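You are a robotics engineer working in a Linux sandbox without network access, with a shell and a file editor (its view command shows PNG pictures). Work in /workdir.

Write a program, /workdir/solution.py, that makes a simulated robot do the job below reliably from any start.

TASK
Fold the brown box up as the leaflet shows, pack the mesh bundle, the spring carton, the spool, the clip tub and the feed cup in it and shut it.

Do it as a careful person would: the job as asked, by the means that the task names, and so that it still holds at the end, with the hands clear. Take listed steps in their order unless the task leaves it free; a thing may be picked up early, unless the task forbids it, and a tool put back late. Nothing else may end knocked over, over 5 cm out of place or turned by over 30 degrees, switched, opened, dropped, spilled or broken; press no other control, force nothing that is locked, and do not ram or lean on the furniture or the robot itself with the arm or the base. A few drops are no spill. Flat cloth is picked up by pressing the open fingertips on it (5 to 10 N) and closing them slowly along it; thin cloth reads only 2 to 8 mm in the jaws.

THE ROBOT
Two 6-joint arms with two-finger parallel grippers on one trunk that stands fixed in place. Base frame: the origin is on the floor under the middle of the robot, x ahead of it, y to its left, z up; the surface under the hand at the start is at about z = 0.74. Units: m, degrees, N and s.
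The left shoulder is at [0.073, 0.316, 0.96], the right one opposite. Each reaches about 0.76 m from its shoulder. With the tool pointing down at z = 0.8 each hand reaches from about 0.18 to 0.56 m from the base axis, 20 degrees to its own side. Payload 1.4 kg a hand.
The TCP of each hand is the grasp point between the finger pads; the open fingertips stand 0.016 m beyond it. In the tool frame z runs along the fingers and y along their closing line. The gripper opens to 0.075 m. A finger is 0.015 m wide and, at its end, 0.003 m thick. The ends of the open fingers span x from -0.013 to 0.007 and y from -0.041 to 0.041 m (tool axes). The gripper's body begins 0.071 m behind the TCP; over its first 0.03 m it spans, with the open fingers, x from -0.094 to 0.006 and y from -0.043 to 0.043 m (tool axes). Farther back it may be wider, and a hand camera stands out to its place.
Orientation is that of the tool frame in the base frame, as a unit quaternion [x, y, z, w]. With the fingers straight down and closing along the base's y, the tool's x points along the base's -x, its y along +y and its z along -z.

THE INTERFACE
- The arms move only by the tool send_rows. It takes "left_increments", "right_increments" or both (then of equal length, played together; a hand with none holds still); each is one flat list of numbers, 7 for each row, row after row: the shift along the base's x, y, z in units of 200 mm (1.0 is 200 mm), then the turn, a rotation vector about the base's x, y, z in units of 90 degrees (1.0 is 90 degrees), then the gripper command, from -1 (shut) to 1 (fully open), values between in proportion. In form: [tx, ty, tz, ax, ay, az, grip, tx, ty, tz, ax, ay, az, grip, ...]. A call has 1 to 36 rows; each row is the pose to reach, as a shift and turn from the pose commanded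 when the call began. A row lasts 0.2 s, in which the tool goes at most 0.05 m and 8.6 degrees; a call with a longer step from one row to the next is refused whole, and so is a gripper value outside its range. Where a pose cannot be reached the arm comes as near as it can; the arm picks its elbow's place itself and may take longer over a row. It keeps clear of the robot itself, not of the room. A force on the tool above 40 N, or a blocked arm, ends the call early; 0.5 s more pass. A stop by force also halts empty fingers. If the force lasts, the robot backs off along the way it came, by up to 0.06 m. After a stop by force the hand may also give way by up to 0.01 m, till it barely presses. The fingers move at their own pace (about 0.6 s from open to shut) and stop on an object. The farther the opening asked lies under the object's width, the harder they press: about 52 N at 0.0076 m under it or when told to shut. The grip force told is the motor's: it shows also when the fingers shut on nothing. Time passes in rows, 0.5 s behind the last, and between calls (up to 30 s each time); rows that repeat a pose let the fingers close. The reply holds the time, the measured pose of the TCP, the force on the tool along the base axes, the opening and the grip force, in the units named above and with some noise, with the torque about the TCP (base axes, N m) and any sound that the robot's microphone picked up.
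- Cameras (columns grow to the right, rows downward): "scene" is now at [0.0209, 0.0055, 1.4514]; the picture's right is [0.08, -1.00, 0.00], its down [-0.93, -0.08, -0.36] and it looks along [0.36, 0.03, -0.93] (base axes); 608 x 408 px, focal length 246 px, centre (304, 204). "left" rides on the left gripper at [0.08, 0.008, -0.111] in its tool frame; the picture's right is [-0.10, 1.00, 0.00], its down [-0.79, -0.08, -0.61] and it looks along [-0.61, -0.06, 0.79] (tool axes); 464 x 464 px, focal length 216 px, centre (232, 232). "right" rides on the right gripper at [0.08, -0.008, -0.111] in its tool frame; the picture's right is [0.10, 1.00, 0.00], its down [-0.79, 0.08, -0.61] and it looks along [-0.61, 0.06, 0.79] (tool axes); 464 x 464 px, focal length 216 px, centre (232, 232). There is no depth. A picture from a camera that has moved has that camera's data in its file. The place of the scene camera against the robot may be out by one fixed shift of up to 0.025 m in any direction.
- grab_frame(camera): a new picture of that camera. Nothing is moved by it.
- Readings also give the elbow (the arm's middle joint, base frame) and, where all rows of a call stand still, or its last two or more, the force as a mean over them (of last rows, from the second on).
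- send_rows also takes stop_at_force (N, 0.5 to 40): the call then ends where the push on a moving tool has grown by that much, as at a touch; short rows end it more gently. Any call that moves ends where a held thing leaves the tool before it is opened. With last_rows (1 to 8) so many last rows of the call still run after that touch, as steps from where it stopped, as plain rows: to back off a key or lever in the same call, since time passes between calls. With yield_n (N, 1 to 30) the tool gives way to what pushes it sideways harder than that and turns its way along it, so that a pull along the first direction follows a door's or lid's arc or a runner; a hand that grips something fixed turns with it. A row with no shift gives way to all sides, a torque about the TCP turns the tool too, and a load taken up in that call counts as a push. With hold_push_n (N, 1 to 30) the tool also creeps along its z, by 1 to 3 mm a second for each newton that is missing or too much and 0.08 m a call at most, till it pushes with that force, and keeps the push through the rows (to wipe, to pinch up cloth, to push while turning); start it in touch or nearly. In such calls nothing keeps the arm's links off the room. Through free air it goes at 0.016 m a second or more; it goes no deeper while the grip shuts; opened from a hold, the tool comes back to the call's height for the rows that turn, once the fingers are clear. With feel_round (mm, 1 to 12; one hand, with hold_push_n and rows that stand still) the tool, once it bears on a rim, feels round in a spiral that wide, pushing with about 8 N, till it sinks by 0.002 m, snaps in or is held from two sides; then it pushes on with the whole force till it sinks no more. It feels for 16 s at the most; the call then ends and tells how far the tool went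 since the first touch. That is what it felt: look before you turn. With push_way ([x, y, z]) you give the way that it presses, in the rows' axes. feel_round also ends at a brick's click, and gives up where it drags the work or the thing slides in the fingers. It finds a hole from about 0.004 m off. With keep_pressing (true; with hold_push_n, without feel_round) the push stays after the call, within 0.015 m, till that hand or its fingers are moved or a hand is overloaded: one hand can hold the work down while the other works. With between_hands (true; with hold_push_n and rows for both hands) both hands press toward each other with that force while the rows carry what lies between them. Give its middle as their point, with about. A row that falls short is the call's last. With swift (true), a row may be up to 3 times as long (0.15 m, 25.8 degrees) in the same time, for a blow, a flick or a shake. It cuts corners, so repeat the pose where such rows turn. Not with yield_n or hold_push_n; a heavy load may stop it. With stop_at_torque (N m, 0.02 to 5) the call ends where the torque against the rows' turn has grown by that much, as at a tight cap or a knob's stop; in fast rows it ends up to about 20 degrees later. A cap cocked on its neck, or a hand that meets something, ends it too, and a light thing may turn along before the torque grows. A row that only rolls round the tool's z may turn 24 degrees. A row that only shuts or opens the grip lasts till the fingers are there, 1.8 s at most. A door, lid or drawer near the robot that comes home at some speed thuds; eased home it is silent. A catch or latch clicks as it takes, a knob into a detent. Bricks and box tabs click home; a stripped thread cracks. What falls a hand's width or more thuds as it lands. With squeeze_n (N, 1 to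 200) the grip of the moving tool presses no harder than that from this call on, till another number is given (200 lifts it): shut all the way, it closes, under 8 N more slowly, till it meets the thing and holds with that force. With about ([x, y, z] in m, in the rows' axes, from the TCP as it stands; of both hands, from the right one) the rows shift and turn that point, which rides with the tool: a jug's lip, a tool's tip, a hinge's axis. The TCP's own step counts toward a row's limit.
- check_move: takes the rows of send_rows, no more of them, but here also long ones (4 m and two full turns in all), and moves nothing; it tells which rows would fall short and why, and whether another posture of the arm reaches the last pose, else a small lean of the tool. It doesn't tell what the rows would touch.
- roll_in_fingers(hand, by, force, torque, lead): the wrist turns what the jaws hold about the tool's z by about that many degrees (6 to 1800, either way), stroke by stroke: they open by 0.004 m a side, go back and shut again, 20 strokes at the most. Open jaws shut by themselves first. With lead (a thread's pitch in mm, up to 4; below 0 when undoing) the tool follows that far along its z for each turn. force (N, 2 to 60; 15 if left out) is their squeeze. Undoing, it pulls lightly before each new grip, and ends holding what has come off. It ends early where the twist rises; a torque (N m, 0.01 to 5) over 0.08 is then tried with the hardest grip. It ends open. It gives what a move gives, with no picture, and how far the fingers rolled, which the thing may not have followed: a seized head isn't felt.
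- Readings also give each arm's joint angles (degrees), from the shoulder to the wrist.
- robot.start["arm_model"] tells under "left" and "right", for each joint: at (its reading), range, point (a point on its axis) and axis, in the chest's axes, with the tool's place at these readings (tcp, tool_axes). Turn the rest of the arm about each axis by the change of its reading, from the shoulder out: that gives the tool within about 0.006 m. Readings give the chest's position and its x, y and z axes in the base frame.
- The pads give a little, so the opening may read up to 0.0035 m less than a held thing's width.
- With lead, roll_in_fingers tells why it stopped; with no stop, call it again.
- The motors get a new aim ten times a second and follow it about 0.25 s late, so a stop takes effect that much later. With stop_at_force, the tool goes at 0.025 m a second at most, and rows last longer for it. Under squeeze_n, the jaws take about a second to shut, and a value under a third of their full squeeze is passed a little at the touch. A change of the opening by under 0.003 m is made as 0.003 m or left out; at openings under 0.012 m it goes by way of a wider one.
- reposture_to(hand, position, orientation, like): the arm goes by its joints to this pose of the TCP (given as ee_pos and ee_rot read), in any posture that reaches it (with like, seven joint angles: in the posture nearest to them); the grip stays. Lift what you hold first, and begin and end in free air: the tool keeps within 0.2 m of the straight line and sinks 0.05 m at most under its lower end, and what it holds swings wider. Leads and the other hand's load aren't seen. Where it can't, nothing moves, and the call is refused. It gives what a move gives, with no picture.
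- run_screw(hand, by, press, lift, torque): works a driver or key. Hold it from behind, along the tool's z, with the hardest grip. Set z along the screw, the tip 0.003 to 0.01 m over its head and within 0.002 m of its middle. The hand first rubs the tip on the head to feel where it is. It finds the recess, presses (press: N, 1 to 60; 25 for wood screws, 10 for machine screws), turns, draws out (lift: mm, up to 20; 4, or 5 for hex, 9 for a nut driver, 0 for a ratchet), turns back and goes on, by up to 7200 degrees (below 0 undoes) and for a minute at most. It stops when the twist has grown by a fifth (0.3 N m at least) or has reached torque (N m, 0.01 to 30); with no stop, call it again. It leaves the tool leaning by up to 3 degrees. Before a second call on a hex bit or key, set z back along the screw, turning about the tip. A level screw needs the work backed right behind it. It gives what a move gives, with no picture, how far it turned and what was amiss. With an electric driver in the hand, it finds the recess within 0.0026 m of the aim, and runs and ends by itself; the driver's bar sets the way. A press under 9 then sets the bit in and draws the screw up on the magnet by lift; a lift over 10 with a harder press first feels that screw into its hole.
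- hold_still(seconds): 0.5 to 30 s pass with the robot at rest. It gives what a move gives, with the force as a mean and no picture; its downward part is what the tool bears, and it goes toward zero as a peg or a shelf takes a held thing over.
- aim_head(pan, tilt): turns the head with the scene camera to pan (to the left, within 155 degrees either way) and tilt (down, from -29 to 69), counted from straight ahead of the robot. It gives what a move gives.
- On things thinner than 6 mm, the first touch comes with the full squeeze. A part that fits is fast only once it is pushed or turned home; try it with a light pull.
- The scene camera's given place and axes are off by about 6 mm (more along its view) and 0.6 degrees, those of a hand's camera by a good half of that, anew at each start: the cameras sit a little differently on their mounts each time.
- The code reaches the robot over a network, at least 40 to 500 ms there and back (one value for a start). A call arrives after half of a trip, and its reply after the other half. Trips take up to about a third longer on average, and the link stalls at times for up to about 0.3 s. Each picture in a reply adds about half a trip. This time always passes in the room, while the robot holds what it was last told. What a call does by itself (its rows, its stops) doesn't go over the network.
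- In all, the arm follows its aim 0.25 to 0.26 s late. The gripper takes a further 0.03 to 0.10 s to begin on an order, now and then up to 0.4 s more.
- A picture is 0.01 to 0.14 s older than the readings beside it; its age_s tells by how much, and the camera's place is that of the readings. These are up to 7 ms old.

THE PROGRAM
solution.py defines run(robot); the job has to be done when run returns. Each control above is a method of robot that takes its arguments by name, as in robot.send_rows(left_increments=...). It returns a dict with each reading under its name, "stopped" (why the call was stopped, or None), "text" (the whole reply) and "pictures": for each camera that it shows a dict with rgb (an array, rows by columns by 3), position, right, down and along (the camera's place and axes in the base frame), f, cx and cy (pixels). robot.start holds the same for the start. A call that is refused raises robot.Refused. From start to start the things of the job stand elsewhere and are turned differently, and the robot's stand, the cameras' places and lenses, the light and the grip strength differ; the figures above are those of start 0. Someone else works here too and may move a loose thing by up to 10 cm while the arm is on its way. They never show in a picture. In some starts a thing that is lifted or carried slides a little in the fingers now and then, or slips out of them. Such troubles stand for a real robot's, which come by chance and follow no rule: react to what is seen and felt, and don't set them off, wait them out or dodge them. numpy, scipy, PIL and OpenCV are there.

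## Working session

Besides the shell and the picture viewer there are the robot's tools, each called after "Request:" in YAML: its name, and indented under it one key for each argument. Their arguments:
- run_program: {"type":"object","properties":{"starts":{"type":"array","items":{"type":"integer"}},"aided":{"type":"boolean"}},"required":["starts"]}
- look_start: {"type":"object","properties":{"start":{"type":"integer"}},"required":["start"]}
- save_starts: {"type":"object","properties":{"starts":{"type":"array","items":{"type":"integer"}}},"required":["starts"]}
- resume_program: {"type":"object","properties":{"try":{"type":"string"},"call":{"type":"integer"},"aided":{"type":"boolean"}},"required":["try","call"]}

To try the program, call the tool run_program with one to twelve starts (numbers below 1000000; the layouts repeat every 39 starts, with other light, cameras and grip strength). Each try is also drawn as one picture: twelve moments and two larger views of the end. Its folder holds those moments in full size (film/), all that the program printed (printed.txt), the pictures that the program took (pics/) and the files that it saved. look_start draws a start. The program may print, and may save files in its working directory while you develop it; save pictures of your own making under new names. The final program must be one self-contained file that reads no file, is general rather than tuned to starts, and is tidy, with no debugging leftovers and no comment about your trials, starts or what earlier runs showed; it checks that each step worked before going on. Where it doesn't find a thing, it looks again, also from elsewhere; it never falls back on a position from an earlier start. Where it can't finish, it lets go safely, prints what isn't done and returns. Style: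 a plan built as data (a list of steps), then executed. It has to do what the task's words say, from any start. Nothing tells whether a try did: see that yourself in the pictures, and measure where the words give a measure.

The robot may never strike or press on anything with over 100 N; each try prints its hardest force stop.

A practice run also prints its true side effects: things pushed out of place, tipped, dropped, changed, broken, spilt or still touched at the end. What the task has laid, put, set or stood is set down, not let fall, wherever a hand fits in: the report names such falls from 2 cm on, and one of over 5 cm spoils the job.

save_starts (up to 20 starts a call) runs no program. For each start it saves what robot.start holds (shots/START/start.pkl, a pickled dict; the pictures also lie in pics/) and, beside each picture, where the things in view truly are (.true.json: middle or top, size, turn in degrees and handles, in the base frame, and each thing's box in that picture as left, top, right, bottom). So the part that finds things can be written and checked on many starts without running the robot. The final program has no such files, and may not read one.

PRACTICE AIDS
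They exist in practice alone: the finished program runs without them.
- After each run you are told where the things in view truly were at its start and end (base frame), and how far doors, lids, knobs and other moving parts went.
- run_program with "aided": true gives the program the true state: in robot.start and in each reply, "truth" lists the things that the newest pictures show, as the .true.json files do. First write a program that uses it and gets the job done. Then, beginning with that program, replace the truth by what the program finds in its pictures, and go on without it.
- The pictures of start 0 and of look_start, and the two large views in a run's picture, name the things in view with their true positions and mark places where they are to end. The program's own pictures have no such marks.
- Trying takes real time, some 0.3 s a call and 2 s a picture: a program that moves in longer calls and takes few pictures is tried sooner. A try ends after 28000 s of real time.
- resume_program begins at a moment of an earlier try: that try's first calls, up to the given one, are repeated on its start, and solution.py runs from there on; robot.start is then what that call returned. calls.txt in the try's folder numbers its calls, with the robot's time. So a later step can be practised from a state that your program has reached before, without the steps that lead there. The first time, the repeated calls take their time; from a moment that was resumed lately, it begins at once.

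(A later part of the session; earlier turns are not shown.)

```bash
cd /workdir; cat src/35_handle.py src/40_fold.py src/45_ears.py
```

```text
# ---------------------------------------------------------------- handling the things

SEEN = 0.66         # how well a thing must show to be believed
PAD = np.array([0, 0, 0.008])
BERTHS = {'spring carton': (0.043, -0.036), 'mesh bundle': (-0.0385, -0.036),       # from the middle of the box, base axes
          'clip tub': (0.0535, 0.036), 'feed cup': (0.0, 0.036), 'spool': (-0.0535, 0.036)}


def find_things(rig, names=THINGS):
    """Look for these things from the head, and with the hands for those that it does not show."""
    park(rig, *HANDS)
    views = [('scene', None)] + [(h, pose([x, SIDE[h] * y + rig.middle, 0.94], rot(Y, -15) @ DOWN)) for y in (0.42, 0.22) for x in (0.3, 0.45) for h in HANDS]
    missing = set(names)
    for camera, T in views:
        if T is not None:
            rig.travel(camera, T, 0.2)
        shot = rig.look(camera)
        for name in sorted(missing):
            place, shows = find_thing(rig, shot, THINGS[name], np.array([0.45, rig.middle]), 0.6)
            if shows > SEEN:
                rig.places[name] = place
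                missing.remove(name)
        if T is not None:
            park(rig, camera)
        if not missing:
            return
    raise Failed('not found: ' + ', '.join(sorted(missing)))


def survey(rig):
    park(rig, *HANDS)
    find_table(rig, rig.look('scene'))
    find_things(rig)


def floor_at(rig, place):
    return CARD if (abs(apply(inv(rig.box()), [*place[:2], TABLE])[:2]) < 0.085).all() else 0.0


def hand_at(place):
    return 'left' if place[1] > 0 else 'right'


def grasp_pose(rig, place, yaw, lean):
    """The hand round a thing, with its camera toward this yaw, leaning to the camera's side."""
    R = axes(-Z, [*polar(yaw), 0]) @ rot(Y, -lean)
    return pose(np.r_[place[:2], TABLE + floor_at(rig, place) + 0.014 + 0.00006 * abs(lean)] - R @ PAD, R)


def finger_room(rig, thing, T, opening):
    """How far the open fingers stay from the other things."""
    fingers = apply(T, [(x, s * (opening / 2 + 0.004), 0) for x in (0.007, -0.008, -0.02) for s in (1, -1)])[:, :2]
    rims = [np.float32(THINGS[name].outline(place)[:, :2]) for name, place in rig.places.items() if name != thing.name]
    return min([0.02] + [-cv2.pointPolygonTest(rim, tuple(point), True) - 0.004 for rim in rims for point in fingers])


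def best_grasp(rig, h, thing, place, leans=(0, 12, -12, 24, -24, 35, 44, 51), yaws=None):
    """The most upright grasp that leaves room: (ease, lean, yaw)."""
    if yaws is None:
        yaws = np.arange(0, 360, 15) if thing.round else np.degrees(place[2]) + np.array([0, 180])
    best = (-np.inf,)
    for lean in leans:
        for yaw in yaws:
            T = grasp_pose(rig, place, yaw, lean)
            path = [T, shifted(T, 0.06 * Z - 0.04 * T[:3, 2] * (lean > 30))]
            ease = min(10, rig.arm[h].room(path), 3 + 500 * rig.clearance(h, path), 1 + 1000 * finger_room(rig, thing, T, thing.width + 0.02))
            best = max(best, (ease - 0.01 * abs(rig.arm[h].posture(T)[0][5]), lean, yaw))
        if best[0] > 2:
            break
    return best


def pick(rig, h, thing, height, leans):
    """Look at a thing from near and take it. Tells the lean of the grasp, and the hand's pose relative to the thing."""
    place, boxed = rig.places[thing.name], floor_at(rig, rig.places[thing.name]) > 0
    yaws = np.degrees(rig.state[BOX][2]) + np.array([0, 180]) if boxed and thing.round else None
    opening = min(0.075, thing.width + (0.012 if boxed else 0.026))
    for _ in range(3):
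        ease, lean, yaw = best_grasp(rig, h, thing, place, leans, yaws)
        if ease < -8:
            raise Failed('no way to take the ' + thing.name)
        T = grasp_pose(rig, place, yaw, lean)
        rig.travel(h, shifted(T, 0.065 * Z - 0.04 * T[:3, 2] * (lean > 30)), height, 0.075)
        seen, shows = find_thing(rig, rig.look(h), thing, place, 0.13, floor_at(rig, place))
        if shows < SEEN:
            find_things(rig, [thing.name])
            seen = rig.places[thing.name]
        turned = (seen[2] - place[2] + np.pi / 2) % np.pi - np.pi / 2
        near = shows >= SEEN and np.linalg.norm(seen[:2] - place[:2]) < 0.02 and abs(turned) < 0.3
        place = rig.places[thing.name] = seen
        if near:
            break
    else:
        raise Failed('the %s is not to be made out' % thing.name)
    yaw += np.degrees(turned)
    T = grasp_pose(rig, place, yaw, lean)
    rig.go(h, shifted(T, 0.04 * Z), T, grip=opening, step=0.012)
    rig.settle(h, 0.002)
    rig.go(h, T, grip=0.0, squeeze_n=thing.squeeze, rest=7)
    hold = inv(flat_pose([*place[:2], np.radians(yaw)])) @ shifted(rig.tool(h), -floor_at(rig, place) * Z)
    hold[1, 3] = 0
    if not holds(rig, h, thing):
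        release(rig, h, 0.075)
        raise Failed('the %s is not in the fingers' % thing.name)
    return lean, hold


def holds(rig, h, thing):
    return -0.009 < rig.width(h) - thing.width < 0.006


def release(rig, h, opening):
    T = rig.goal[h]
    rig.go(h, T, grip=opening, rest=2, squeeze_n=200, loose=True)
    rig.go(h, shifted(T, 0.045 * Z), shifted(T, 0.075 * Z), grip=[opening, 0.075], step=0.012, loose=True)


def carry(rig, h, thing, hold, place, height):
    rig.travel(h, shifted(flat_pose(place) @ hold, 0.06 * Z), height, step=0.03)
    if not holds(rig, h, thing):
        rig.go(h, rig.goal[h], grip=0.075, squeeze_n=200, loose=True)
        find_things(rig, [thing.name])
        raise Failed('the %s slipped out' % thing.name)


def set_down(rig, h, thing, hold, place):
    T = shifted(flat_pose(place) @ hold, floor_at(rig, place) * Z)
    rig.go(h, shifted(T, 0.048 * Z), step=0.012, loose=True)
    rig.settle(h, 0.0015)
    rig.go(h, shifted(T, 0.01 * Z), T, push=[np.zeros(3), -2 * Z], step=0.008, loose=True)
    rig.go(h, rig.tool(h), rest=0, loose=True)
    release(rig, h, thing.width + 0.009)
    seen, shows = find_thing(rig, rig.look(h), thing, place, 0.06, floor_at(rig, place))
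    rig.places[thing.name] = seen
    if shows < SEEN:
        find_things(rig, [thing.name])


def in_the_way(rig, thing, place, margin=0.0):
    """Whether a thing would be in the way of the blank or the hands."""
    work, rim = work_place(rig), thing.outline(place)
    zones = [(p, 0.15, -0.19, 0.34) for p in way_to(rig, work)] + [(work, 0.17, -0.245, 0.44), (packing_place(rig), 0.17, -0.2, 0.29)]
    return any((abs(apply(inv(flat_pose(p)), rim)[:, :2] - [0, (front + back) / 2]) < np.array([side, (back - front) / 2]) + margin).all(1).any()
               for p, side, front, back in zones)


def spare_spot(rig, h, thing, leans):
    """A free spot at the side, from which the thing can be taken with the hand upright."""
    points, _, bare = bare_table(rig, rig.look('scene'))
    free = cv2.distanceTransform((bare & (points[..., 0] > max(0.2, rig.edge))).astype('u1'), cv2.DIST_L2, 5) * 0.004
    spots = points[::3, ::3][(free[::3, ::3] > thing.radius + 0.008) & (SIDE[h] * points[::3, ::3, 1] > 0.25)][:, :2]
    for name, place in rig.places.items():
        if name != thing.name:
            spots = spots[np.linalg.norm(spots - place[:2], axis=1) > thing.radius + THINGS[name].radius + 0.015]
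    for spot in sorted(spots, key=lambda spot: np.linalg.norm((spot - [0.42, 0.38 * SIDE[h] + 0.25 * rig.middle]) * [0.6, 1])):
        place = np.r_[spot, np.pi]
        if not in_the_way(rig, thing, place, 0.008) and all(best_grasp(rig, h, thing, place, [lean], [180])[0] > 4 for lean in leans):
            return place
    raise Failed('no spot for the ' + thing.name)


def is_ready(rig, name, leans):
    thing, place = THINGS[name], rig.places[name]
    return (best_grasp(rig, hand_at(place), thing, place, leans)[0] > 1
            and (rig.angle('back wall') > 15 or not in_the_way(rig, thing, place)))


def rake(rig, h, thing):
    """Draw a thing that is too far off to be grasped nearer, with the fingertips on its top."""
    def way(lean, swing, side):
        top = np.r_[rig.places[thing.name][:2], TABLE + thing.height]
        out = unit((top - rig.arm[h].points[0]) * [1, 1, 0])
        across = rot(Z, swing) @ np.cross(Z, out)
        R = rot(across, -lean) @ axes(-Z, side * across)
        return [tool_at(top + shift, R) for shift in (0.04 * Z - 0.05 * out, 0.015 * Z, 0 * Z, -0.08 * out, 0.05 * Z - 0.13 * out)]
    best = max([(lean, swing, side) for lean in (45, 55, 62) for swing in (0, 15, -15, 30, -30) for side in (1, -1)], key=lambda c: rig.ease(h, way(*c)))
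    rig.travel(h, way(*best)[0], 0.1, 0.075)
    seen, shows = find_thing(rig, rig.look(h), thing, rig.places[thing.name], 0.13)
    if shows > SEEN:
        rig.places[thing.name] = seen
    _, over, on, near, away = way(*best)
    rig.go(h, over, grip=0.0, step=0.012, rest=2)
    rig.settle(h, 0.002)
    rig.go(h, on, on, near, push=[np.zeros(3), -5 * Z, -5 * Z], step=0.008, rest=2)
    rig.go(h, near, shifted(near, 0.015 * Z), away, step=0.012)
    find_things(rig, [thing.name])


def put_aside(rig, name, leans=(0,)):
    """Move a thing that is in the way, or awkward to take at these leans, to a spot at the side."""
    if is_ready(rig, name, leans):
        return
    thing, h = THINGS[name], hand_at(rig.places[name])
    park(rig, *HANDS)
    for _ in range(3):
        ease, lean, _ = best_grasp(rig, h, thing, rig.places[name])
        if ease > 0 or np.linalg.norm(rig.places[name][:2] - rig.arm[h].points[0][:2]) < 0.5:
            break
        rake(rig, h, thing)
    spot = spare_spot(rig, h, thing, {0, lean, *leans})
    _, hold = pick(rig, h, thing, headroom(rig), [lean])
    carry(rig, h, thing, hold, spot, headroom(rig))
    set_down(rig, h, thing, hold, spot)
    if not is_ready(rig, name, leans):
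        raise Failed('the %s is still in the way' % name)


def berth(rig, name):
    """Where a thing goes in the box."""
    box = rig.box()
    way = np.sign(box[0, 0])
    return np.r_[apply(box, [way * BERTHS[name][0], way * BERTHS[name][1] + 0.0035, 0])[:2], rig.state[BOX][2] + np.pi * (way > 0)]


def is_packed(rig, name):
    rim = apply(inv(rig.box()), THINGS[name].outline(rig.places[name]))
    miss = abs(rig.places[name] - berth(rig, name))
    return abs(rim[:, 0]).max() < 0.0835 and -0.072 < rim[:, 1].min() and rim[:, 1].max() < 0.08 and miss[0] < 0.006 and miss[1] < 0.01


def pack(rig, name):
    thing, h = THINGS[name], 'right' if name in ('spring carton', 'feed cup') else 'left'
    park(rig, OTHER[h])
    height = headroom(rig) + 0.01 if h == hand_for(rig, 1) else 0.09
    lean = max((0, 10, 20), key=lambda lean: min(12, rig.arm[h].room([shifted(grasp_pose(rig, berth(rig, name), 180, lean), z * Z) for z in (0, 0.08)])) - 0.01 * lean)
    if not floor_at(rig, rig.places[name]):
        put_aside(rig, name, [lean])
    _, hold = pick(rig, h, thing, height, [lean])
    carry(rig, h, thing, hold, berth(rig, name), height)
    observe(rig, h)
    set_down(rig, h, thing, hold, berth(rig, name))
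    if not is_packed(rig, name):
        raise Failed('the %s is not in its place' % name)


# ---------------------------------------------------------------- folding

GRIP = 4700         # newtons a metre of asked opening
NAIL = 0.0025       # thickness of a fingertip


def outer_face(fold, radius):
    """A point on the underside of a folded panel, outward and upward from the top of its crease."""
    return radius * polar(fold) + CARD / 2 * (polar(fold - 90) - [0, 1])


class Straddle:
    """One hand astride a crease that lies on the table: its inner finger holds the blank down
    while its outer finger works the panel."""

    def __init__(self, rig, name, along=0.0):
        self.rig, self.name, self.panel, self.along, self.drift = rig, name, PANELS[name], along, 0.0
        self.length, choices = self.panel.length, []
        for self.hand in HANDS:
            for self.way in (1, -1):
                self.aim_at(0.02)
                path = [self.pose(lean, 0.045) for lean in (0, 20, 40)]
                choices.append((rig.arm[self.hand].room(path), self.hand, self.way))
        _, self.hand, self.way = max(choices)

    def aim_at(self, inside):
        """Choose the inner fingertip's place, so far inside the crease."""
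        box = self.rig.box()
        self.out, self.axis = box[:3, :3] @ self.panel.out, box[:3, :3] @ self.panel.axis
        self.anchor = apply(box, self.panel.crease) - (inside + self.drift) * self.out + self.along * self.way * self.axis
        self.upright = axes(-Z, self.way * self.axis) @ rot(Y, -4)

    def pose(self, lean, opening, height=0.0):
        """The hand leaning inward, with its inner fingertip over the anchor."""
        R = rot(self.axis, lean) @ self.upright
        return pose(self.anchor + height * Z + self.reach(lean, opening / 2) - R @ TIP, R)

    def reach(self, lean, distance):
        return distance * rot(self.axis, lean) @ self.out

    def press(self, lean, opening, force, moment=0.0):
        return np.r_[-force * Z, np.cross(self.reach(lean, opening / 2), force * Z) + moment * self.axis]

    def hover(self):
        """Go over the crease and look how far the panel is folded."""
        self.aim_at(0.02)
        self.rig.travel(self.hand, self.pose(0, 0.06, 0.07), 0.085, 0.075)
        observe(self.rig, self.hand, *[(self.name, 0, 100)] * (self.name in self.rig.worked))
        self.rig.worked.add(self.name)
        return self.rig.angle(self.name)

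    def land(self, inside, opening, within):
        """Set one fingertip on the blank and one on the table. Tells the lean that this takes."""
        rig, h, lean = self.rig, self.hand, -np.degrees(CARD / opening)
        for again in range(3):
            if again:
                rig.go(h, shifted(rig.goal[h], 0.01 * Z))
            self.aim_at(inside)
            rig.go(h, self.pose(lean, opening, max(0.008, apply(rig.goal[h], TIP)[2] - TABLE)), self.pose(lean, opening, 0.008), grip=opening)
            rig.settle(h)
            rig.go(h, *[self.pose(lean, opening)] * 2, push=[np.zeros(3), -18 * Z], step=0.004)
            tip = apply(rig.tool(h), TIP) - self.reach(lean, opening / 2)
            miss = (tip - self.anchor) @ self.out - self.drift
            self.anchor, self.upright = tip, rot(self.axis, -lean) @ rig.tool(h)[:3, :3]
            self.drift += 0.8 * miss
            if abs(miss) < within:
                break
        return lean

    def most_lean(self, least):
        return max([least] + [lean for lean in (32, 36, 40) if self.rig.arm[self.hand].room([self.pose(lean, self.length)]) > 8])

    def play(self, steps):
        """Go through (lean, opening, squeeze, moment, force) steps with the inner finger pressed down.
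        If the arm is stopped, the stroke ends there."""
        with contextlib.suppress(Failed):
            self.rig.go(self.hand, *[self.pose(*s[:2]) for s in steps], grip=[s[1] - s[2] for s in steps],
                        push=[self.press(s[0], s[1], s[4], s[3]) for s in steps], step=0.02, rest=2, loose=True, squeeze_n=200)

    def let_go(self, lean, opening):
        """Open the jaws and stand the hand up with the blank still held; then take the load off."""
        rig, h = self.rig, self.hand
        steps = [(lean, width) for width in np.linspace(rig.width(h), opening, 4)[1:]] + [(lean / 2, opening), (0, opening)]
        self.play([(*step, 0, 0, 15) for step in steps])
        rig.go(h, rig.goal[h], shifted(rig.goal[h], 0.012 * Z), rest=0)

    def rock(self, angle, inside):
        """With the inner finger so far inside the crease, squeeze the panel's edge and lean the hand over,
        so that the edge rides up on the outer finger."""
        rig, h, flat = self.rig, self.hand, angle < 5
        edge = outer_face(angle, self.length)[0]
        first = self.land(0.007, edge + 0.017, 0.003) - 0.6 * flat
        self.anchor, span = self.anchor + (0.007 - inside) * self.out, inside + edge
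        rig.go(h, self.pose(first, span), push=self.press(first, span, 7), rest=0)
        rig.go(h, self.pose(first, span), push=self.press(first, span, 7), grip=span - 0.001, rest=4, loose=True)
        self.anchor = apply(rig.tool(h), TIP) - self.reach(first, rig.width(h) / 2)
        force = 27 if flat else 25
        rig.go(h, self.pose(first, span), push=self.press(first, span, force + 1), rest=0, loose=True)
        rig.go(h, self.pose(first, span), push=rig.push[h], grip=span - 0.014, squeeze_n=23 if flat else 19, rest=5, loose=True)
        span, most = rig.width(h), self.most_lean(28)
        asked = span - rig.reply[h + '_grasp_force'] / GRIP
        leans = np.linspace(first, most, 20)
        self.play([(lean, opening, opening - asked, 0.15 * (lean > first), force - 0.13 * lean)
                   for lean, opening in zip(leans, span - 0.003 * (leans / 40) ** 2)])
        self.let_go(most, edge + 0.017)

    def wind(self, angle, target):
        """Close the jaws on a raised panel, so that it slides up, and bear down on it with the outer finger."""
        length, radius = self.length, 0.77 * self.length
        lean = self.land(min(0.068 - outer_face(angle, length)[0], 0.054), 0.075, 0.004)
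        self.rig.go(self.hand, self.pose(lean, 0.075), push=self.press(lean, 0.075, 20), rest=0)
        heel = np.array([(apply(self.rig.box(), self.panel.crease) - self.anchor) @ self.out + NAIL, 0])
        steps, most = [], min(self.most_lean(34), bearing(outer_face(125, radius) + heel))
        for fold in np.r_[np.arange(angle + 6, min(target, 125), 6), np.arange(125, target + 1, 4)]:
            tip = outer_face(fold, radius) + heel
            lean = np.interp(fold, [max(62, angle), 115], [0, most]) if fold < 125 else min(most, bearing(tip))
            if fold - lean < 90:
                opening = (outer_face(fold, length) + heel) @ polar(lean)
            else:
                opening = tip @ polar(fold - 90) / (polar(lean) @ polar(fold - 90))
            steps.append((lean, opening - NAIL, np.interp(fold, [125, 145], [0.001, 0.002]), np.interp(fold, [115, 128, 145], [0.1, 0, -0.35]),
                          np.interp(fold, [60, 80, 120, 140], [24, 20, 20, 27])))
        self.play(steps)
        self.let_go(min(25, lean), 0.075)


def fold_panel(rig, name, rest, over):
    """Fold a panel over, to so many degrees, until it stands at rest degrees by itself."""
    slide_box(rig, work_place)
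    grip = Straddle(rig, named(rig, name))
    park(rig, OTHER[grip.hand])
    angle, before, winds, winding = grip.hover(), -np.inf, 0, False
    for stroke in range(11):
        if angle >= rest - 1.5 * winds:
            return
        if stroke == 10:
            raise Failed('the %s stands at %d degrees' % (name, angle))
        stuck = angle < before + 2
        winding = angle > 45 or (not winding and angle > 22 if stuck else angle > 29)
        if winding:
            grip.wind(angle, over + 2 * winds)
            winds += angle > 58
        else:
            grip.rock(angle, 0.003)
        before, angle = angle, grip.hover()


def break_inner_crease(rig):
    """Start the fold between the front wall's top and the inner wall, while the hand has room for it."""
    grip = Straddle(rig, 'inner wall', 0.022)
    park(rig, OTHER[grip.hand])
    for _ in range(6):
        angle = grip.hover()
        if angle >= 19:
            return
        grip.rock(angle, 0.001)
    raise Failed('the inner wall stays flat')


def straighten_side(rig, name):
    """Press a side up again that has sagged."""
    grip = Straddle(rig, named(rig, name))
    park(rig, OTHER[grip.hand])
    grip.wind(grip.hover(), 98)
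    if grip.hover() < 68:
        raise Failed('the %s stands at %d degrees' % (name, rig.angle(grip.name)))


def sweep_ear(rig, h, name, target, height):
    """Sweep an ear inward with the shut fingers."""
    panel = PANELS[name]
    sense = -np.sign(panel.crease[0] * panel.out[1])

    def arc(lean, yaw):
        box = rig.box()
        hinge, out = apply(box, [np.sign(panel.crease[0]) * 0.0925, panel.crease[1], height]), box[:3, :3] @ panel.out
        rays = [rot(Z, -sense * fold) @ out for fold in np.linspace(rig.angle(name) - 24, target - 7, 12)]
        R = rot(np.cross(hinge - rig.arm[h].points[0], Z), lean)
        return [tool_at(hinge + 0.036 * ray, R @ rot(ray, -12 * sense * (lean == 0)) @ rot(Z, yaw) @ axes(-Z, -out)) for ray in rays]
    way = max([(lean, yaw) for lean in (0, 12, 22) for yaw in (0, 25, -25, 50, -50, 75, -75)], key=lambda way: rig.ease(h, arc(*way)))
    rig.travel(h, shifted(arc(*way)[0], (0.06 - height) * Z), 0.085, 0.0)
    observe(rig, h, (name, -10, 110))
    path = arc(*way)
    rig.go(h, shifted(path[0], (0.06 - height) * Z), path[0])
    rig.force_along(h, path[1:] + path[-1:], 0.0, TIP, most=5)
    rig.go(h, *path[-2:-7:-2], shifted(path[-6], (0.075 - height) * Z))
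    rig.go(h, rig.goal[h], grip=0.075, rest=2)
    rig.expect({name: 80})
    observe(rig, h, (name, -10, 110))


def fold_ears(rig, end, rest, target, height):
    """Hold the lid down and turn both ears at one end of the box inward."""
    h, names = hand_for(rig, -1), [side + ' ' + end + ' ear' for side in HANDS]
    pin_lid(rig)
    for name in names:
        for more in (0, 6, 10):
            if rig.angle(name) < rest:
                sweep_ear(rig, h, name, target + more, height)
    withdraw(rig, OTHER[h])
    if min(map(rig.angle, names)) < rest - 3:
        raise Failed('the %s ears spring back' % end)
```

```bash
cd /workdir; cat src/50_front.py src/60_lid.py src/70_plan.py
```

```text
LOCKED = {'front wall': 89.4, 'wall top': 79.5, 'inner wall': 99.5,
          'left side': 88.7, 'right side': 88.7, 'left front ear': 90, 'right front ear': 90}
SPRUNG = {'front wall': 45, 'wall top': 28, 'inner wall': 72}


class End:
    """The hand that works on the chain of three panels at the box's front or back, with its camera toward the robot."""

    def __init__(self, rig, y, names):
        self.rig, self.hand, self.y, self.names = rig, hand_for(rig, y), y, names

    @property
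    def out(self):
        return self.y * self.rig.box()[:3, 1]

    @property
    def axis(self):
        return self.y * self.rig.box()[:3, 0]

    @property
    def upright(self):
        return leaning(self.rig, self.y, 0)

    def frames(self, *angles):
        """The three panels' frames at these folds."""
        folds, index = self.rig.state[FOLDS].copy(), [NAMES.index(name) for name in self.names]
        folds[np.subtract(index, 1)] = np.radians(angles)
        return self.rig.box() @ panel_frames(folds)[index]

    def tool(self, tip, lean, aside=0.0):
        """The hand leaning inward, with the middle between its fingertips so far outward from a point."""
        R = rot(self.axis, lean)
        return tool_at(tip + aside * R @ self.out, R @ self.upright)

    def pinch(self, where, opening, *loose, dip=0):
        """Look, then go over a panel's free edge to the pose that where tells, and shut the jaws.
        The way in is flatter than the fingers by dip degrees."""
        rig, h = self.rig, self.hand
        rig.travel(h, shifted(where(), -0.045 * where()[:3, 2]), 0.1, 0.06)
        observe(rig, h, *loose)
        T = where()
        outside = shifted(T, -0.04 * rot(self.axis, -dip) @ T[:3, 2])
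        rig.go(h, outside, grip=opening, step=0.012)
        rig.go(h, T, step=0.012)
        rig.settle(h, 0.002, 2)
        rig.go(h, T, grip=0.0, rest=4)

    def play(self, steps):
        for T, opening, push in steps:
            self.rig.go(self.hand, T, grip=opening, push=push, step=0.01, loose=True)


class Front(End):
    def __init__(self, rig):
        super().__init__(rig, -1, ('front wall', 'wall top', 'inner wall'))

    def crease(self):
        """Pinch the inner wall, press its crease on the table and turn it far over."""
        rig, h = self.rig, self.hand

        def step(fold):
            frame, aside = self.frames(0, rig.angle('wall top'), fold - rig.angle('wall top'))[2], 0.027 * self.upright[:, 0]
            T = self.tool(apply(frame, [0, -0.156, CARD / 2]) + aside, fold - 90)
            push = wrench_at(T, apply(frame, PANELS['inner wall'].crease) + aside, -18 * Z)
            return T, 0.0, push + np.r_[0, 0, 0, 0.17 * self.axis * (fold > 43)]

        def first():
            return max(42, rig.angle('wall top') + rig.angle('inner wall'))
        self.pinch(lambda: step(first())[0], 0.028, ('inner wall', 0, 90), dip=min(42, 1.7 * (first() - rig.angle('inner wall'))))
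        steps = [step(fold) for fold in np.linspace(first(), 132, 9)]
        self.play(steps + [(step(98)[0], 0.0, np.zeros(6)), (step(87)[0], 0.03, np.zeros(6))])
        rig.go(h, shifted(rig.goal[h], 0.06 * Z), shifted(rig.goal[h], 0.065 * Z), grip=[0.03, 0.075], rest=2)
        observe(rig, h, ('inner wall', 0, 100))

    def lift(self):
        """Pinch the inner wall and lift the front wall by it."""
        rig, h = self.rig, self.hand

        def step(wall):
            top, rise = rig.angle('wall top'), rig.angle('wall top') + rig.angle('inner wall') - 90
            lean = np.interp(wall, [0, 46], [rise, min(16, rise + 46)])
            frames = self.frames(wall, top, lean + 90 - wall - top)
            T = self.tool(apply(frames[2], [0, -0.156, CARD / 2]), lean)
            return T, 0.0, wrench_at(T, apply(frames[2], PANELS['inner wall'].crease), 4.5 * frames[0][:3, 2] * (wall > 0))
        self.pinch(lambda: step(rig.angle('front wall'))[0], 0.03)
        steps = [step(wall) for wall in np.linspace(rig.angle('front wall'), 46, 6)]
        self.play(steps + [(step(28)[0], 0.0, np.zeros(6)), (step(28)[0], 0.045, np.zeros(6))])
        rig.go(h, shifted(rig.goal[h], 0.05 * Z), shifted(rig.goal[h], 0.06 * Z), grip=[0.045, 0.075], rest=2)
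        observe(rig, h, ('front wall', 0, 50))

    def roll(self):
        """Push the front wall up with one finger, and roll the inner wall over it with the other."""
        rig, h = self.rig, self.hand
        line, steps, aside = self.upright.T @ self.out, [], 0.05 * self.upright[:, 0]
        for wall in np.r_[np.arange(rig.angle('front wall') - 4, 86, 7), 89]:
            outer = apply(self.frames(wall, 0, 0)[0], [0, np.interp(wall, [30, 80], [-0.1235, -0.117]), -0.002]) + aside
            steps.append((self.tool(outer, np.interp(wall, [35, 80], [-48, -62]), -0.0375), 0.075))
        steps += [(self.tool(outer, -62, -w / 2), w) for w in (0.068, 0.061, 0.054, 0.047)]
        for inner in np.arange(54, 178, 8):
            top = 1.8 * max(0, inner - 135)
            tip = apply(self.frames(89, top, inner - top)[2], [0, -0.165, -0.001]) + aside
            lean = min(-2, -np.degrees(np.arctan2((tip - outer)[2], (outer - tip) @ self.out)))
            opening = (outer - tip) @ self.out / np.cos(np.radians(lean))
            steps.append((self.tool(tip, lean, opening / 2), opening))
        path, grips = zip(*steps)
        rig.travel(h, shifted(path[0], 0.04 * self.out + 0.012 * Z), 0.12, 0.075)
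        rig.go(h, path[0], step=0.01)
        rig.force_along(h, path[1:], grips[1:], [TIP + w / 2 * line for w in grips[1:]])
        for opening in (0.009, 0.006, 0.003):
            rig.go(h, rig.goal[h], grip=opening, rest=3, loose=True)

    def astride(self, height, opening, pitch):
        """The hand over the standing front wall, with its outer finger on the wall's face."""
        T = self.tool(apply(self.rig.box(), [0, -0.0885, height]) + 0.05 * self.upright[:, 0], 0, -opening / 2)
        return about(apply(T, TIP), T[:3, 1], pitch) @ T

    def seat(self):
        """Clamp the doubled wall low down, ease the grip, and press the wall's top with the edge of the gripper's body
        till the tabs click. The creases give slowly, so the last presses are held for some seconds."""
        rig, h = self.rig, self.hand

        def clamp(*openings):
            for opening in openings:
                rig.go(h, rig.goal[h], grip=opening, push=-3 * Z, step=0.005, rest=4, loose=True)
        now = apply(rig.tool(h), TIP)[2] - TABLE
        for opening, height, pitch in ((0.013, 0.028, 3), (0.016, 0.02, 6), (0.019, 0.012, 9), (0.019, 0.012, 12)):
            rig.go(h, self.astride(min(now, height), opening, pitch), grip=opening, push=-3 * Z, step=0.005, loose=True)
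        rig.go(h, self.astride(0.012, 0.01, 12), grip=0.012, push=-3 * Z, step=0.005, loose=True)
        clamp(0.005, 0.013, 0.0085)
        now = apply(rig.tool(h), TIP)[2] - TABLE
        touch = np.degrees(np.arccos((0.0485 - now) / 0.129)) - 48
        for pitch, force in [(-7, 3), (-3, 3), (0, 4)] + [(1, force) for force in (10, 16, 22, 25, 27, 28, 28, 28, 29, 29, 30, 31, 31)]:
            if rig.clicks >= 2:
                break
            if rig.reply[h + '_grasp_force'] > 20:
                clamp(0.012, *[0.0085] * (force < 20))
            T = self.astride(now, 0.01, touch + pitch)
            with contextlib.suppress(Failed):
                rig.go(h, T, push=wrench_at(T, apply(T, [-0.094, 0, -0.071]), -force * Z), step=0.01, rest=30 if force > 27 else 2, loose=True)
        T = self.astride(now, 0.01, 15)
        rig.go(h, T, step=0.01, loose=True)
        rig.go(h, T, shifted(T, 0.06 * Z), grip=0.03, step=0.015, rest=0, loose=True)

    def stands(self):
        """Look from above whether the wall stands doubled or has sprung back."""
        rig, h, shares = self.rig, self.hand, []
        rig.travel(h, self.astride(0.082, 0.01, 15), 0.08, 0.075)
        shot = rig.look(h)
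        rig.doubt(BOX, [0.004, 0.004, 0.02])
        for angles, loose in ((LOCKED, ()), (SPRUNG, [('front wall', 10, 70)])):
            rig.expect(angles)
            shares.append(track(rig, shot, loose, rig.state[BOX])[1])
        if shares[0] > shares[1]:
            rig.expect(LOCKED)
        else:
            rig.clicks = 0
        observe(rig, h, ('front wall', 10, 92))
        return rig.angle('front wall') > 72


def crease_inner_wall(rig):
    pin_lid(rig)
    Front(rig).crease()
    withdraw(rig, hand_for(rig, 1))
    if rig.angle('inner wall') < 58:
        raise Failed('the inner wall springs back')


def raise_front(rig):
    hold_base(rig, 0.04, 33, 23)
    for _ in range(3):
        if rig.angle('front wall') < 14:
            Front(rig).lift()
    if rig.angle('front wall') < 14:
        raise Failed('the front wall stays flat')


def lock_front(rig):
    """The tabs must click; a wall that stands without is pressed once more."""
    front, again = Front(rig), not rig.push[hand_for(rig, 1)].any()
    if again:
        hold_base(rig, 0.04, 33, 23)
    standing = again and front.stands()
    if standing:
        rig.go(front.hand, *[shifted(front.astride(z, 0.03, 0), 0.01 * front.out) for z in (0.065, 0.03)], grip=0.03, step=0.012)
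    else:
        front.roll()
    front.seat()
    locked = front.stands() and (standing or rig.clicks >= 2)
    withdraw(rig, OTHER[front.hand])
    if not locked:
        raise Failed('the tabs have not caught')
    rig.fix(LOCKED)


LID_LOOSE = (('back wall', 0, 92), ('lid', 0, 95))
HORN = 0.007        # opening of the jaws that guide the flap


class Lid(End):
    def __init__(self, rig):
        super().__init__(rig, 1, ('back wall', 'lid', 'lid flap'))
        rig.worked.add('lid')

    def lift(self):
        """Pinch the flap and lift the lid by it, far enough to start the back wall's crease."""
        rig, h = self.rig, self.hand

        def at(rise):
            lid = min(0.4 * rise, 11)
            return self.tool(apply(self.frames(rise - lid, lid, rig.angle('lid flap'))[2], [0, 0.305, CARD / 2]),
                             rise + rig.angle('lid flap') - 90 - min(3, 0.1 * rise))
        self.pinch(lambda: at(rig.angle('back wall') + rig.angle('lid')), 0.03)
        path = [at(rise) for rise in np.linspace(rig.angle('back wall') + rig.angle('lid'), 44, 9)]
        path = [T for T in path if rig.arm[h].room([T]) > 0]
        rig.go(h, *path[1:], push=[1.5 * -T[:3, 2] for T in path[1:]], step=0.015, rest=2, loose=True)
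        rig.go(h, *path[-2:2:-1], step=0.015, rest=0, loose=True)
        rig.go(h, path[3], grip=0.03, rest=3, loose=True)
        withdraw(rig, h, 0.05)

    def behind(self, wall, lid, along, lean):
        """The shut fingers on the lid's outer face, so far from its crease."""
        return self.tool(apply(self.frames(wall, lid, 90)[1], [0, 0.1297 + along, -0.003]), lean)

    def push_up(self):
        """Get under the lid's end. Tells the way on from there till the back wall stands, and the lid's fold by then."""
        rig, first, lid = self.rig, self.rig.angle('back wall') - 5, self.rig.angle('lid')
        last = np.clip(4 + 1.5 * lid, 4, 58)
        path = [self.behind(wall, np.interp(wall, [first, 90], [lid, last]), 0.14, np.interp(wall + lid, [10, 28], [-60, -50]))
                for wall in np.linspace(first, 90, 10)]
        path = [shifted(T, max(0, TABLE + 0.0035 - apply(T, TIP)[2]) * Z) for T in path]
        rig.travel(self.hand, shifted(path[0], 0.06 * self.out), headroom(rig), 0.0)
        rig.go(self.hand, path[0], step=0.012)
        return path[1:], last

    def stand(self):
        path = self.push_up()[0] + [self.behind(90, 10, 0.14, -48)]
        self.rig.go(self.hand, *path, step=0.02, rest=2)
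        self.rig.go(self.hand, *path[-2:0:-1], shifted(path[1], 0.05 * self.out), step=0.02)

    def over(self, lid):
        """The pose that holds the lid at this fold."""
        return self.behind(90, lid, np.interp(lid, [0, 45, 72], [0.14, 0.135, 0.115]), np.interp(lid, [0, 76], [-50, -40]))

    def fold_held(self):
        """The lid's fold, by where the fingers on it are."""
        _, y, z = apply(inv(self.rig.box()) @ self.rig.tool(self.hand), TIP) - [0, 0.0867, 0.049]
        return np.degrees(np.arctan2(-y, z))

    def pin(self):
        """Hold the box down by the top of its front wall, with the outer finger of the other hand; the inner one
        stands just inside the wall. Tells the point of touch."""
        rig, other, R = self.rig, OTHER[self.hand], leaning(self.rig, -1, 38)
        inward = (HORN / 2 + 0.003) * rot(self.axis, 38) @ self.out

        def at(height):
            return tool_at(apply(rig.box(), [0, -0.0855, height]) + inward, R)
        rig.travel(other, at(0.073), 0.1, HORN)
        observe(rig, other)
        rig.go(other, at(0.052), step=0.012)
        rig.settle(other)
        rig.go(other, *[at(0.0445)] * 2, push=[np.zeros(3), -16 * Z], step=0.004, loose=True)
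        touch = apply(rig.tool(other), TIP) - inward
        if touch[2] < TABLE + 0.033:
            raise Failed('the finger missed the front wall')
        return touch

    def tuck(self, touch):
        """Stand the pinning hand up, so that its inner finger bends the flap in, and lower the lid along it.
        Tells whether the flap went into the box."""
        rig, h, other = self.rig, self.hand, OTHER[self.hand]
        pinned = rig.tool(other)
        for rise, lid, force in ((14, 63, 1.5), (24, 67, 2), (24, 73, 3), (21, 77, 4.5), (16, 80, 6), (10, 83, 6), (0, 83, 3)):
            T = about(touch, self.axis, -rise) @ pinned
            rig.follow({h: [self.over(lid)], other: [T]}, pushes={h: -force * Z, other: wrench_at(T, touch, -13 * Z)}, step=0.005, loose=True)
        return self.fold_held() > 80

    def bring_over(self):
        """Swing the lid over and tuck its flap in."""
        rig, h = self.rig, self.hand
        touch = self.pin()
        path, lid = self.push_up()
        path += [self.over(fold) for fold in np.linspace(lid, 62, 2 + int((62 - lid) / 7))[1:]]
        rig.force_along(h, path, 0.0, TIP, most=4)
        rig.expect({'back wall': 50, 'lid': 50})
        if not self.tuck(touch):
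            rig.go(h, self.over(50), self.over(25), self.behind(55, 30, 0.15, -50))
            raise Failed('the flap has not gone in')
        withdraw(rig, OTHER[h], 0.04)

    def press(self):
        rig, h = self.rig, self.hand
        for force in (4, 10):
            rig.go(h, self.over(90), push=-force * Z, step=0.005)
        rig.go(h, rig.goal[h], shifted(rig.goal[h], 0.02 * Z), step=0.006)
        rig.go(h, shifted(rig.goal[h], 0.06 * Z))


def raise_back(rig):
    """Crease the back wall and leave it and the lid half raised."""
    lid = Lid(rig)
    hold_base(rig, -0.03, 25, 18)
    for act in (Lid.lift, Lid.lift, Lid.stand):
        if rig.angle('back wall') + 0.8 * rig.angle('lid') < (25 if act is Lid.stand else 4):
            act(lid)
            rig.expect({'back wall': 38 if act is Lid.stand else 10})
            park(rig, lid.hand)
            observe(rig, 'scene', ('back wall', 0, 60))
    withdraw(rig, OTHER[lid.hand])
    if rig.angle('back wall') < 25:
        raise Failed('the back wall stays down')


def shut_lid(rig):
    lid = Lid(rig)
    park(rig, *HANDS)
    if rig.angle('back wall') + rig.angle('lid') < 168:
        lid.bring_over()
    else:
        rig.travel(lid.hand, lid.over(68), 0.13, 0.0)
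    lid.press()
    park(rig, *HANDS)
    rig.expect({'back wall': 90, 'lid': 91})
    observe(rig, 'scene', *LID_LOOSE)
    if rig.angle('back wall') < 80 or rig.angle('back wall') + rig.angle('lid') < 174:
        raise Failed('the lid is not down')


# ---------------------------------------------------------------- the plan

PLAN = [
    ('find the blank', find_blank),
    *[('calibrate the %s hand' % h, calibrate, h) for h in HANDS],
    ('survey the table', survey),
    *[('get the %s out of the way' % name, put_aside, name) for name in THINGS],
    ('square the blank', slide_box, work_place),
    ('start the inner wall\'s crease', break_inner_crease),
    *[('fold the %s up' % name, fold_panel, name, 83, 153) for name in ('far side', 'near side')],
    ('square the blank', slide_box, work_place),
    ('turn the front ears in', fold_ears, 'front', 77, 160, 0.008),
    ('crease the inner wall', crease_inner_wall),
    *[('straighten the %s' % name, straighten_side, name) for name in ('far side', 'near side')],
    ('raise the front wall', raise_front),
    ('roll the inner wall over and lock its tabs', lock_front),
    ('square the box', slide_box, work_place),
    ('turn the back ears in', fold_ears, 'back', 85, 165, 0.026),
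    *[('fold the %s' % name, fold_panel, name, 86, 165) for name in ('far lid wing', 'near lid wing')],
    ('fold the lid flap', fold_panel, 'lid flap', 60, 128),
    ('raise the back wall', raise_back),
    ('bring the box between the hands', slide_box, packing_place),
    *[('pack the %s' % name, pack, name) for name in BERTHS],
    ('shut the lid', shut_lid)]
TRIES = 4


def let_go(rig):
    """Free both hands from whatever they touch and take them out of the way."""
    for h in sorted(HANDS, key=lambda h: rig.push[h].any()) * 2:
        with contextlib.suppress(Failed, rig.robot.Refused):
            if rig.goal[h][2, 3] < TABLE + 0.09:
                opening = min(0.075, rig.width(h) + 0.03) if rig.width(h) > 0.0015 or not rig.push[h].any() else 0.0
                rig.go(h, rig.goal[h], grip=opening, push=rig.push[h], squeeze_n=200, rest=3, loose=True)
                rig.go(h, rig.goal[h], shifted(rig.goal[h], 0.06 * Z), step=0.012, loose=True)
            park(rig, h)


def execute(rig, plan):
    for k, (text, action, *arguments) in enumerate(plan):
        for attempt in range(TRIES):
            try:
                if attempt:
                    let_go(rig)
                    if rig.places:
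                        observe(rig, 'scene', *LID_LOOSE * ('lid' in rig.worked))
                action(rig, *arguments)
                break
            except (Failed, rig.robot.Refused) as trouble:
                print('%s: %s' % (text, trouble))
        else:
            let_go(rig)
            print('Not done: ' + '; '.join(step[0] for step in plan[k:]))
            return


def run(robot):
    execute(Rig(robot), PLAN)
```

```bash
cd /workdir; cat src/dev.py s.sh g.sh; cat ev.py
```

```text
import pickle, sys, os, time, glob, traceback
np.set_printoptions(precision=1, suppress=True, linewidth=200)
TRACE = False; RAW = ''; RESCUE = False; DUMP = True
_LOG = open('log.txt', 'w')
def log(*a):
    __import__('builtins').print(*a, file=_LOG, flush=True)
def print(*a):
    log('  PRINT', *a)
def short(k): return ''.join(w[0] for w in k.split()).upper() if k != 'lid flap' else 'FL'
class Counted:
    def __init__(s, robot, n=0): s._r = robot; s.n = n; s.truth = {}; s.start = robot.start; s.Refused = robot.Refused; s.t = 0; s.pics = 0
    def __getattr__(s, k):
        f = getattr(s._r, k)
        def g(**kw):
            s.n += 1; s.pics += k == 'grab_frame'
            r = f(**kw); s.t = r.get('time_s', s.t)
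            if 'truth' in r: s.truth = {t['name'].replace('brown box ', ''): t for t in r['truth']}
            extra = [l for l in r['text'].split('\n') if not l.startswith(('left_', 'right_', 'chest', 'head', 'time_s', 'stops so far', 'left joints allow', 'you aimed', 'right joints allow'))]
            if r.get('stopped'): extra.append([int(np.linalg.norm(r[h + '_ft_force'])) for h in HANDS])
            if extra and k != 'grab_frame': log('   !', s.n, k, str(extra).replace('(the readings are from after the stop)', '').replace('the force on the tool passed its limit at', '')[:190], '|', str(r.get('stopped'))[:40])
            return r
        return g
def save(rig, tag):
    pickle.dump(({k: v for k, v in rig.__dict__.items() if k not in ('arm', 'robot', 'tracker')}, {h: a.__dict__ for h, a in rig.arm.items()}, rig.robot.n), open(f'cp_{tag}.pkl', 'wb'))
def revive(d, arms):
    rig = Rig.__new__(Rig); rig.middle = 0.044; rig.caution = 0.015; rig.worked = set(); rig.fixed = set(); rig.__dict__.update(d); rig.arm = {}
    for h in HANDS: rig.arm[h] = Arm.__new__(Arm); rig.arm[h].__dict__.update(arms[h])
    return rig
def load(robot, run, tag):
    d, arms, n = pickle.load(open(sorted(glob.glob(f'/workdir/runs/{run}/cp_{tag}.pkl'))[-1], 'rb'))
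    rig = revive(d, arms); rig.robot = Counted(robot, n)
    return rig
def true_state(T):
    a, b = [], []
    for k in ('front wall', 'back wall', 'left side', 'right side'):
        if k in T: a.append(PANELS[k].crease[:2]); b.append(T[k]['pivot'][:2])
    P = None
    if 'brown box' in T:
        a.append([0, 0]); b.append(T['brown box']['centre'][:2]); a = np.array(a) @ [1, 1j]; b = np.array(b) @ [1, 1j]
        yaw = np.angle(((b - b.mean()) * np.conj(a - a.mean())).sum() + 0.01 * np.exp(1j * np.radians(T['brown box']['yaw'])))
        c = b.mean() - a.mean() * np.exp(1j * yaw); P = np.array([c.real, c.imag, yaw])
    return P, {k: t['now'] for k, t in T.items() if 'now' in t}
def dump(rig, shot, kind, *args):
    if DUMP: pickle.dump(({k: v for k, v in rig.__dict__.items() if k not in ('arm', 'robot', 'tracker')}, {h: a.__dict__ for h, a in rig.arm.items()},
                     shot.name, shot.picture, *args, rig.robot.truth), open(f'{kind}_{rig.robot.n:04d}.pkl', 'wb'))
_fit = fit_box
def fit_box(rig, shot, loose=(), start=None):
    dump(rig, shot, 'ob' if start is None or not os.path.exists(f'ob_{rig.robot.n:04d}.pkl') else 'oc', loose, start)
    ok = _fit(rig, shot, loose, start); P, ang = true_state(rig.robot.truth); names = [n for n, _, _ in loose]
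    off = '' if P is None else ' '.join(f'{v:.0f}' for v in np.r_[(rig.state[BOX] - P)[:2] * 1000]) + f' {(np.degrees(rig.state[32] - P[2]) + 180) % 360 - 180:.1f}'
    rig.told = getattr(rig, 'told', {})
    show = [k for k in HINGE if k in names or k in ang and (abs(ang[k] - rig.angle(k)) > 3.5 or abs(ang[k] - rig.told.get(k, 0)) > 2.5)]
    rig.told.update({k: ang[k] for k in show if k in ang})
    log(f'  {rig.robot.n} {shot.name[0]}', '' if ok else 'NOFIT', *rig.quality, f'({rig.state[30]*1000:.0f} {rig.state[31]*1000:.0f} {np.degrees(rig.state[32]):.0f})', f'e[{off}]',
        *[f'{short(k)}={rig.angle(k):.0f}' + (f'/{ang[k]:.0f}' if k in ang else '') for k in show])
    if RESCUE:
        for k in ang:
            if abs(ang[k] - rig.angle(k)) > 6: rig.expect({k: ang[k]})
    return ok
_look = Rig.look
def look(rig, name):
    pic = rig.robot.grab_frame(camera=name)['pictures'][name]; shot = Shot(rig, name, pic); shot.picture = pic
    return shot
Rig.look = look
_find = find_thing
def find_thing(rig, shot, thing, centre, reach, floor=0.0):
    p, q = _find(rig, shot, thing, centre, reach, floor)
    if reach > 0.04:
        if reach < 0.2: dump(rig, shot, 'th', thing.name, (centre, reach, floor))
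        t = rig.robot.truth.get(thing.name)
        log(f'  {rig.robot.n} {shot.name[0]} {thing.name[:6]} q{q:.2f}', np.round(p[:2] * 1000).astype(int), '' if t is None else f"e{np.round((p[:2] - t['centre'][:2]) * 1000).astype(int)}" + ('' if thing.round else f" {(np.degrees(p[2]) - t['yaw'] + 90) % 180 - 90:.0f}") + (f" tilt {t['tilt']}" if t.get('tilt') else ''))
    return p, q
_table = find_table
def find_table(rig, shot):
    _table(rig, shot); log('  table', round(rig.edge * 1000), round(rig.middle * 1000), np.round(rig.leaflet * 1000).astype(int), round(work_place(rig)[0] * 1000))
_send = Rig.send
def send(rig, aims, grips, *a, **kw):
    try: _send(rig, aims, grips, *a, **kw)
    finally:
        for h in aims:
            m = twist_to(rig.read[h], aims[h][-1]); a, b = np.linalg.norm(m[:3]) * 1000, np.degrees(np.linalg.norm(m[3:]))
            if a > 122 or b > 23: log(f'   lag {rig.robot.n} {a:.0f} {b:.0f}', np.round(np.linalg.norm(rig.force(h))))
        if TRACE:
            for h in aims: trace(rig, h)
Rig.send = send
def trace(rig, h, tag=''):
    g = rig.width(h); T = inv(rig.box()) @ rig.tool(h); P, ang = true_state(rig.robot.truth)
    a, b = (apply(T, TIP + [0, s * g / 2, 0]) * 1000 for s in (1, -1)); rig.told = getattr(rig, 'told', {})
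    new = {k: v for k, v in ang.items() if abs(v - rig.told.get(k, 0)) > (0.4 if k == "wall top" and v > 60 else 1.5)}; rig.told.update(new)
    if P is not None and np.abs((P - getattr(rig, 'P0', 0)) * [1, 1, 0.15]).max() > 0.0015: rig.P0 = P; tag += ' B%.0f,%.0f,%.1f' % (P[0] * 1e3, P[1] * 1e3, np.degrees(P[2]) % 360)
    if rig.push[OTHER[h]].any(): tag += ' H%d' % np.linalg.norm(rig.force(OTHER[h]))
    log('   ', rig.robot.n, tag, h[0], a, *([b] if g > .001 else []), 'g', round(g * 1000, 1), round(rig.reply[h + '_grasp_force']), 'roll', round(np.degrees(np.arcsin(T[2, 1]))), 'F', np.round(rig.box()[:3, :3].T @ rig.force(h)).astype(int), *[f'{short(k)}={v:.0f}' for k, v in new.items()])
def dev_run(robot, first=0, last=99, run=None):
    rig = load(robot, run, first) if run else Rig(Counted(robot))
    def wrap(k, text, action):
        def f(rig, *a):
            if getattr(rig, 'at_step', -1) != k or k == first and not hasattr(f, 'x'):
                f.x = 1; rig.at_step = k; save(rig, k); log(f'#{k} {text} @{rig.robot.n} t{rig.robot.t:.0f}')
            action(rig, *a)
        return f
    try: execute(rig, [(t, wrap(k, t, act), *a) for k, (t, act, *a) in enumerate(PLAN) if first <= k <= last])
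    except Exception: log(traceback.format_exc()[-900:])
    save(rig, last + 1); log(f'#end @{rig.robot.n} t{rig.robot.t:.0f} pics {rig.robot.pics}')
#!/bin/bash
# s.sh RUN : troubles of each start
cd /workdir; for d in runs/$1*; do echo "== $d"; grep -E '^#|PRINT|Error|File' $d/log.txt | sed -E 's/; the commanded pose.*//; s/ +/ /g; s/stopped in row/row/; s/PRINT [^:]*:/ -/; s/the force on the tool passed its limit at//; s/\(the readings.*//' | cut -c1-110 | awk '/^#/{h=$0; next} {if(h)print h; h=""; print} END{print h}'; done; date +%H:%M
#!/bin/bash
# g.sh RUN START FROM [TO] : log between steps (T=1 with trace lines)
cd /workdir; awk -v a="#$3" -v b="#$(( ${4:-$3} + 1 ))" '$1==a{p=1} $1==b{p=0} p' runs/$1*_start$2/log.txt | grep -Ev "$([ -z "$T" ] && echo '^    [0-9]|^   lag' || echo '^   lag')" | sed -E 's/ +/ /g; s/\[ /[/g; s/; the commanded pose is now the measured one//; s/\| stopped.*//; s/send_rows //; s/roll //; s/stopped in row/row/; s/the held thing left the tool/LEFT/; s/\.([] ])/\1/g' | cut -c1-${W:-150}
#!/usr/bin/env python3
"""ev.py RUNGLOB : redo all box fits, print summary"""
import sys
exec(open('/workdir/v.py').read().split("if __name__")[0].split('"""',2)[2])
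out=[]
for f in sorted(glob.glob(f'/workdir/runs/{sys.argv[1]}/ob_*.pkl')):
    rig,sh,pic,loose,truth,ok=redo(f); _,ang=true_state(truth)
    err=[(n,np.degrees(rig.tracker.folds[NAMES.index(n)-1])-ang[n]) for n,_,_ in loose if n in ang]
    out.append((f.split('runs/')[1],sh.name,ok,*rig.quality,err))
    if not ok or rig.quality[1]<0.7 or any(abs(e)>4.5 for _,e in err): P(f.split('runs/')[1][4:-4],sh.name[0],ok,*rig.quality,*[f'{short(n)}{e:+.0f}' for n,e in err])
E=np.array([e for o in out if o[2] for _,e in o[5]])
P(len(out),'fails',sum(not o[2] for o in out),'count',np.mean([o[3] for o in out]).round(),'share',np.mean([o[4] for o in out]).round(3),'rms',np.sqrt(np.mean(E**2)).round(2),'med',np.median(abs(E)).round(2))
```

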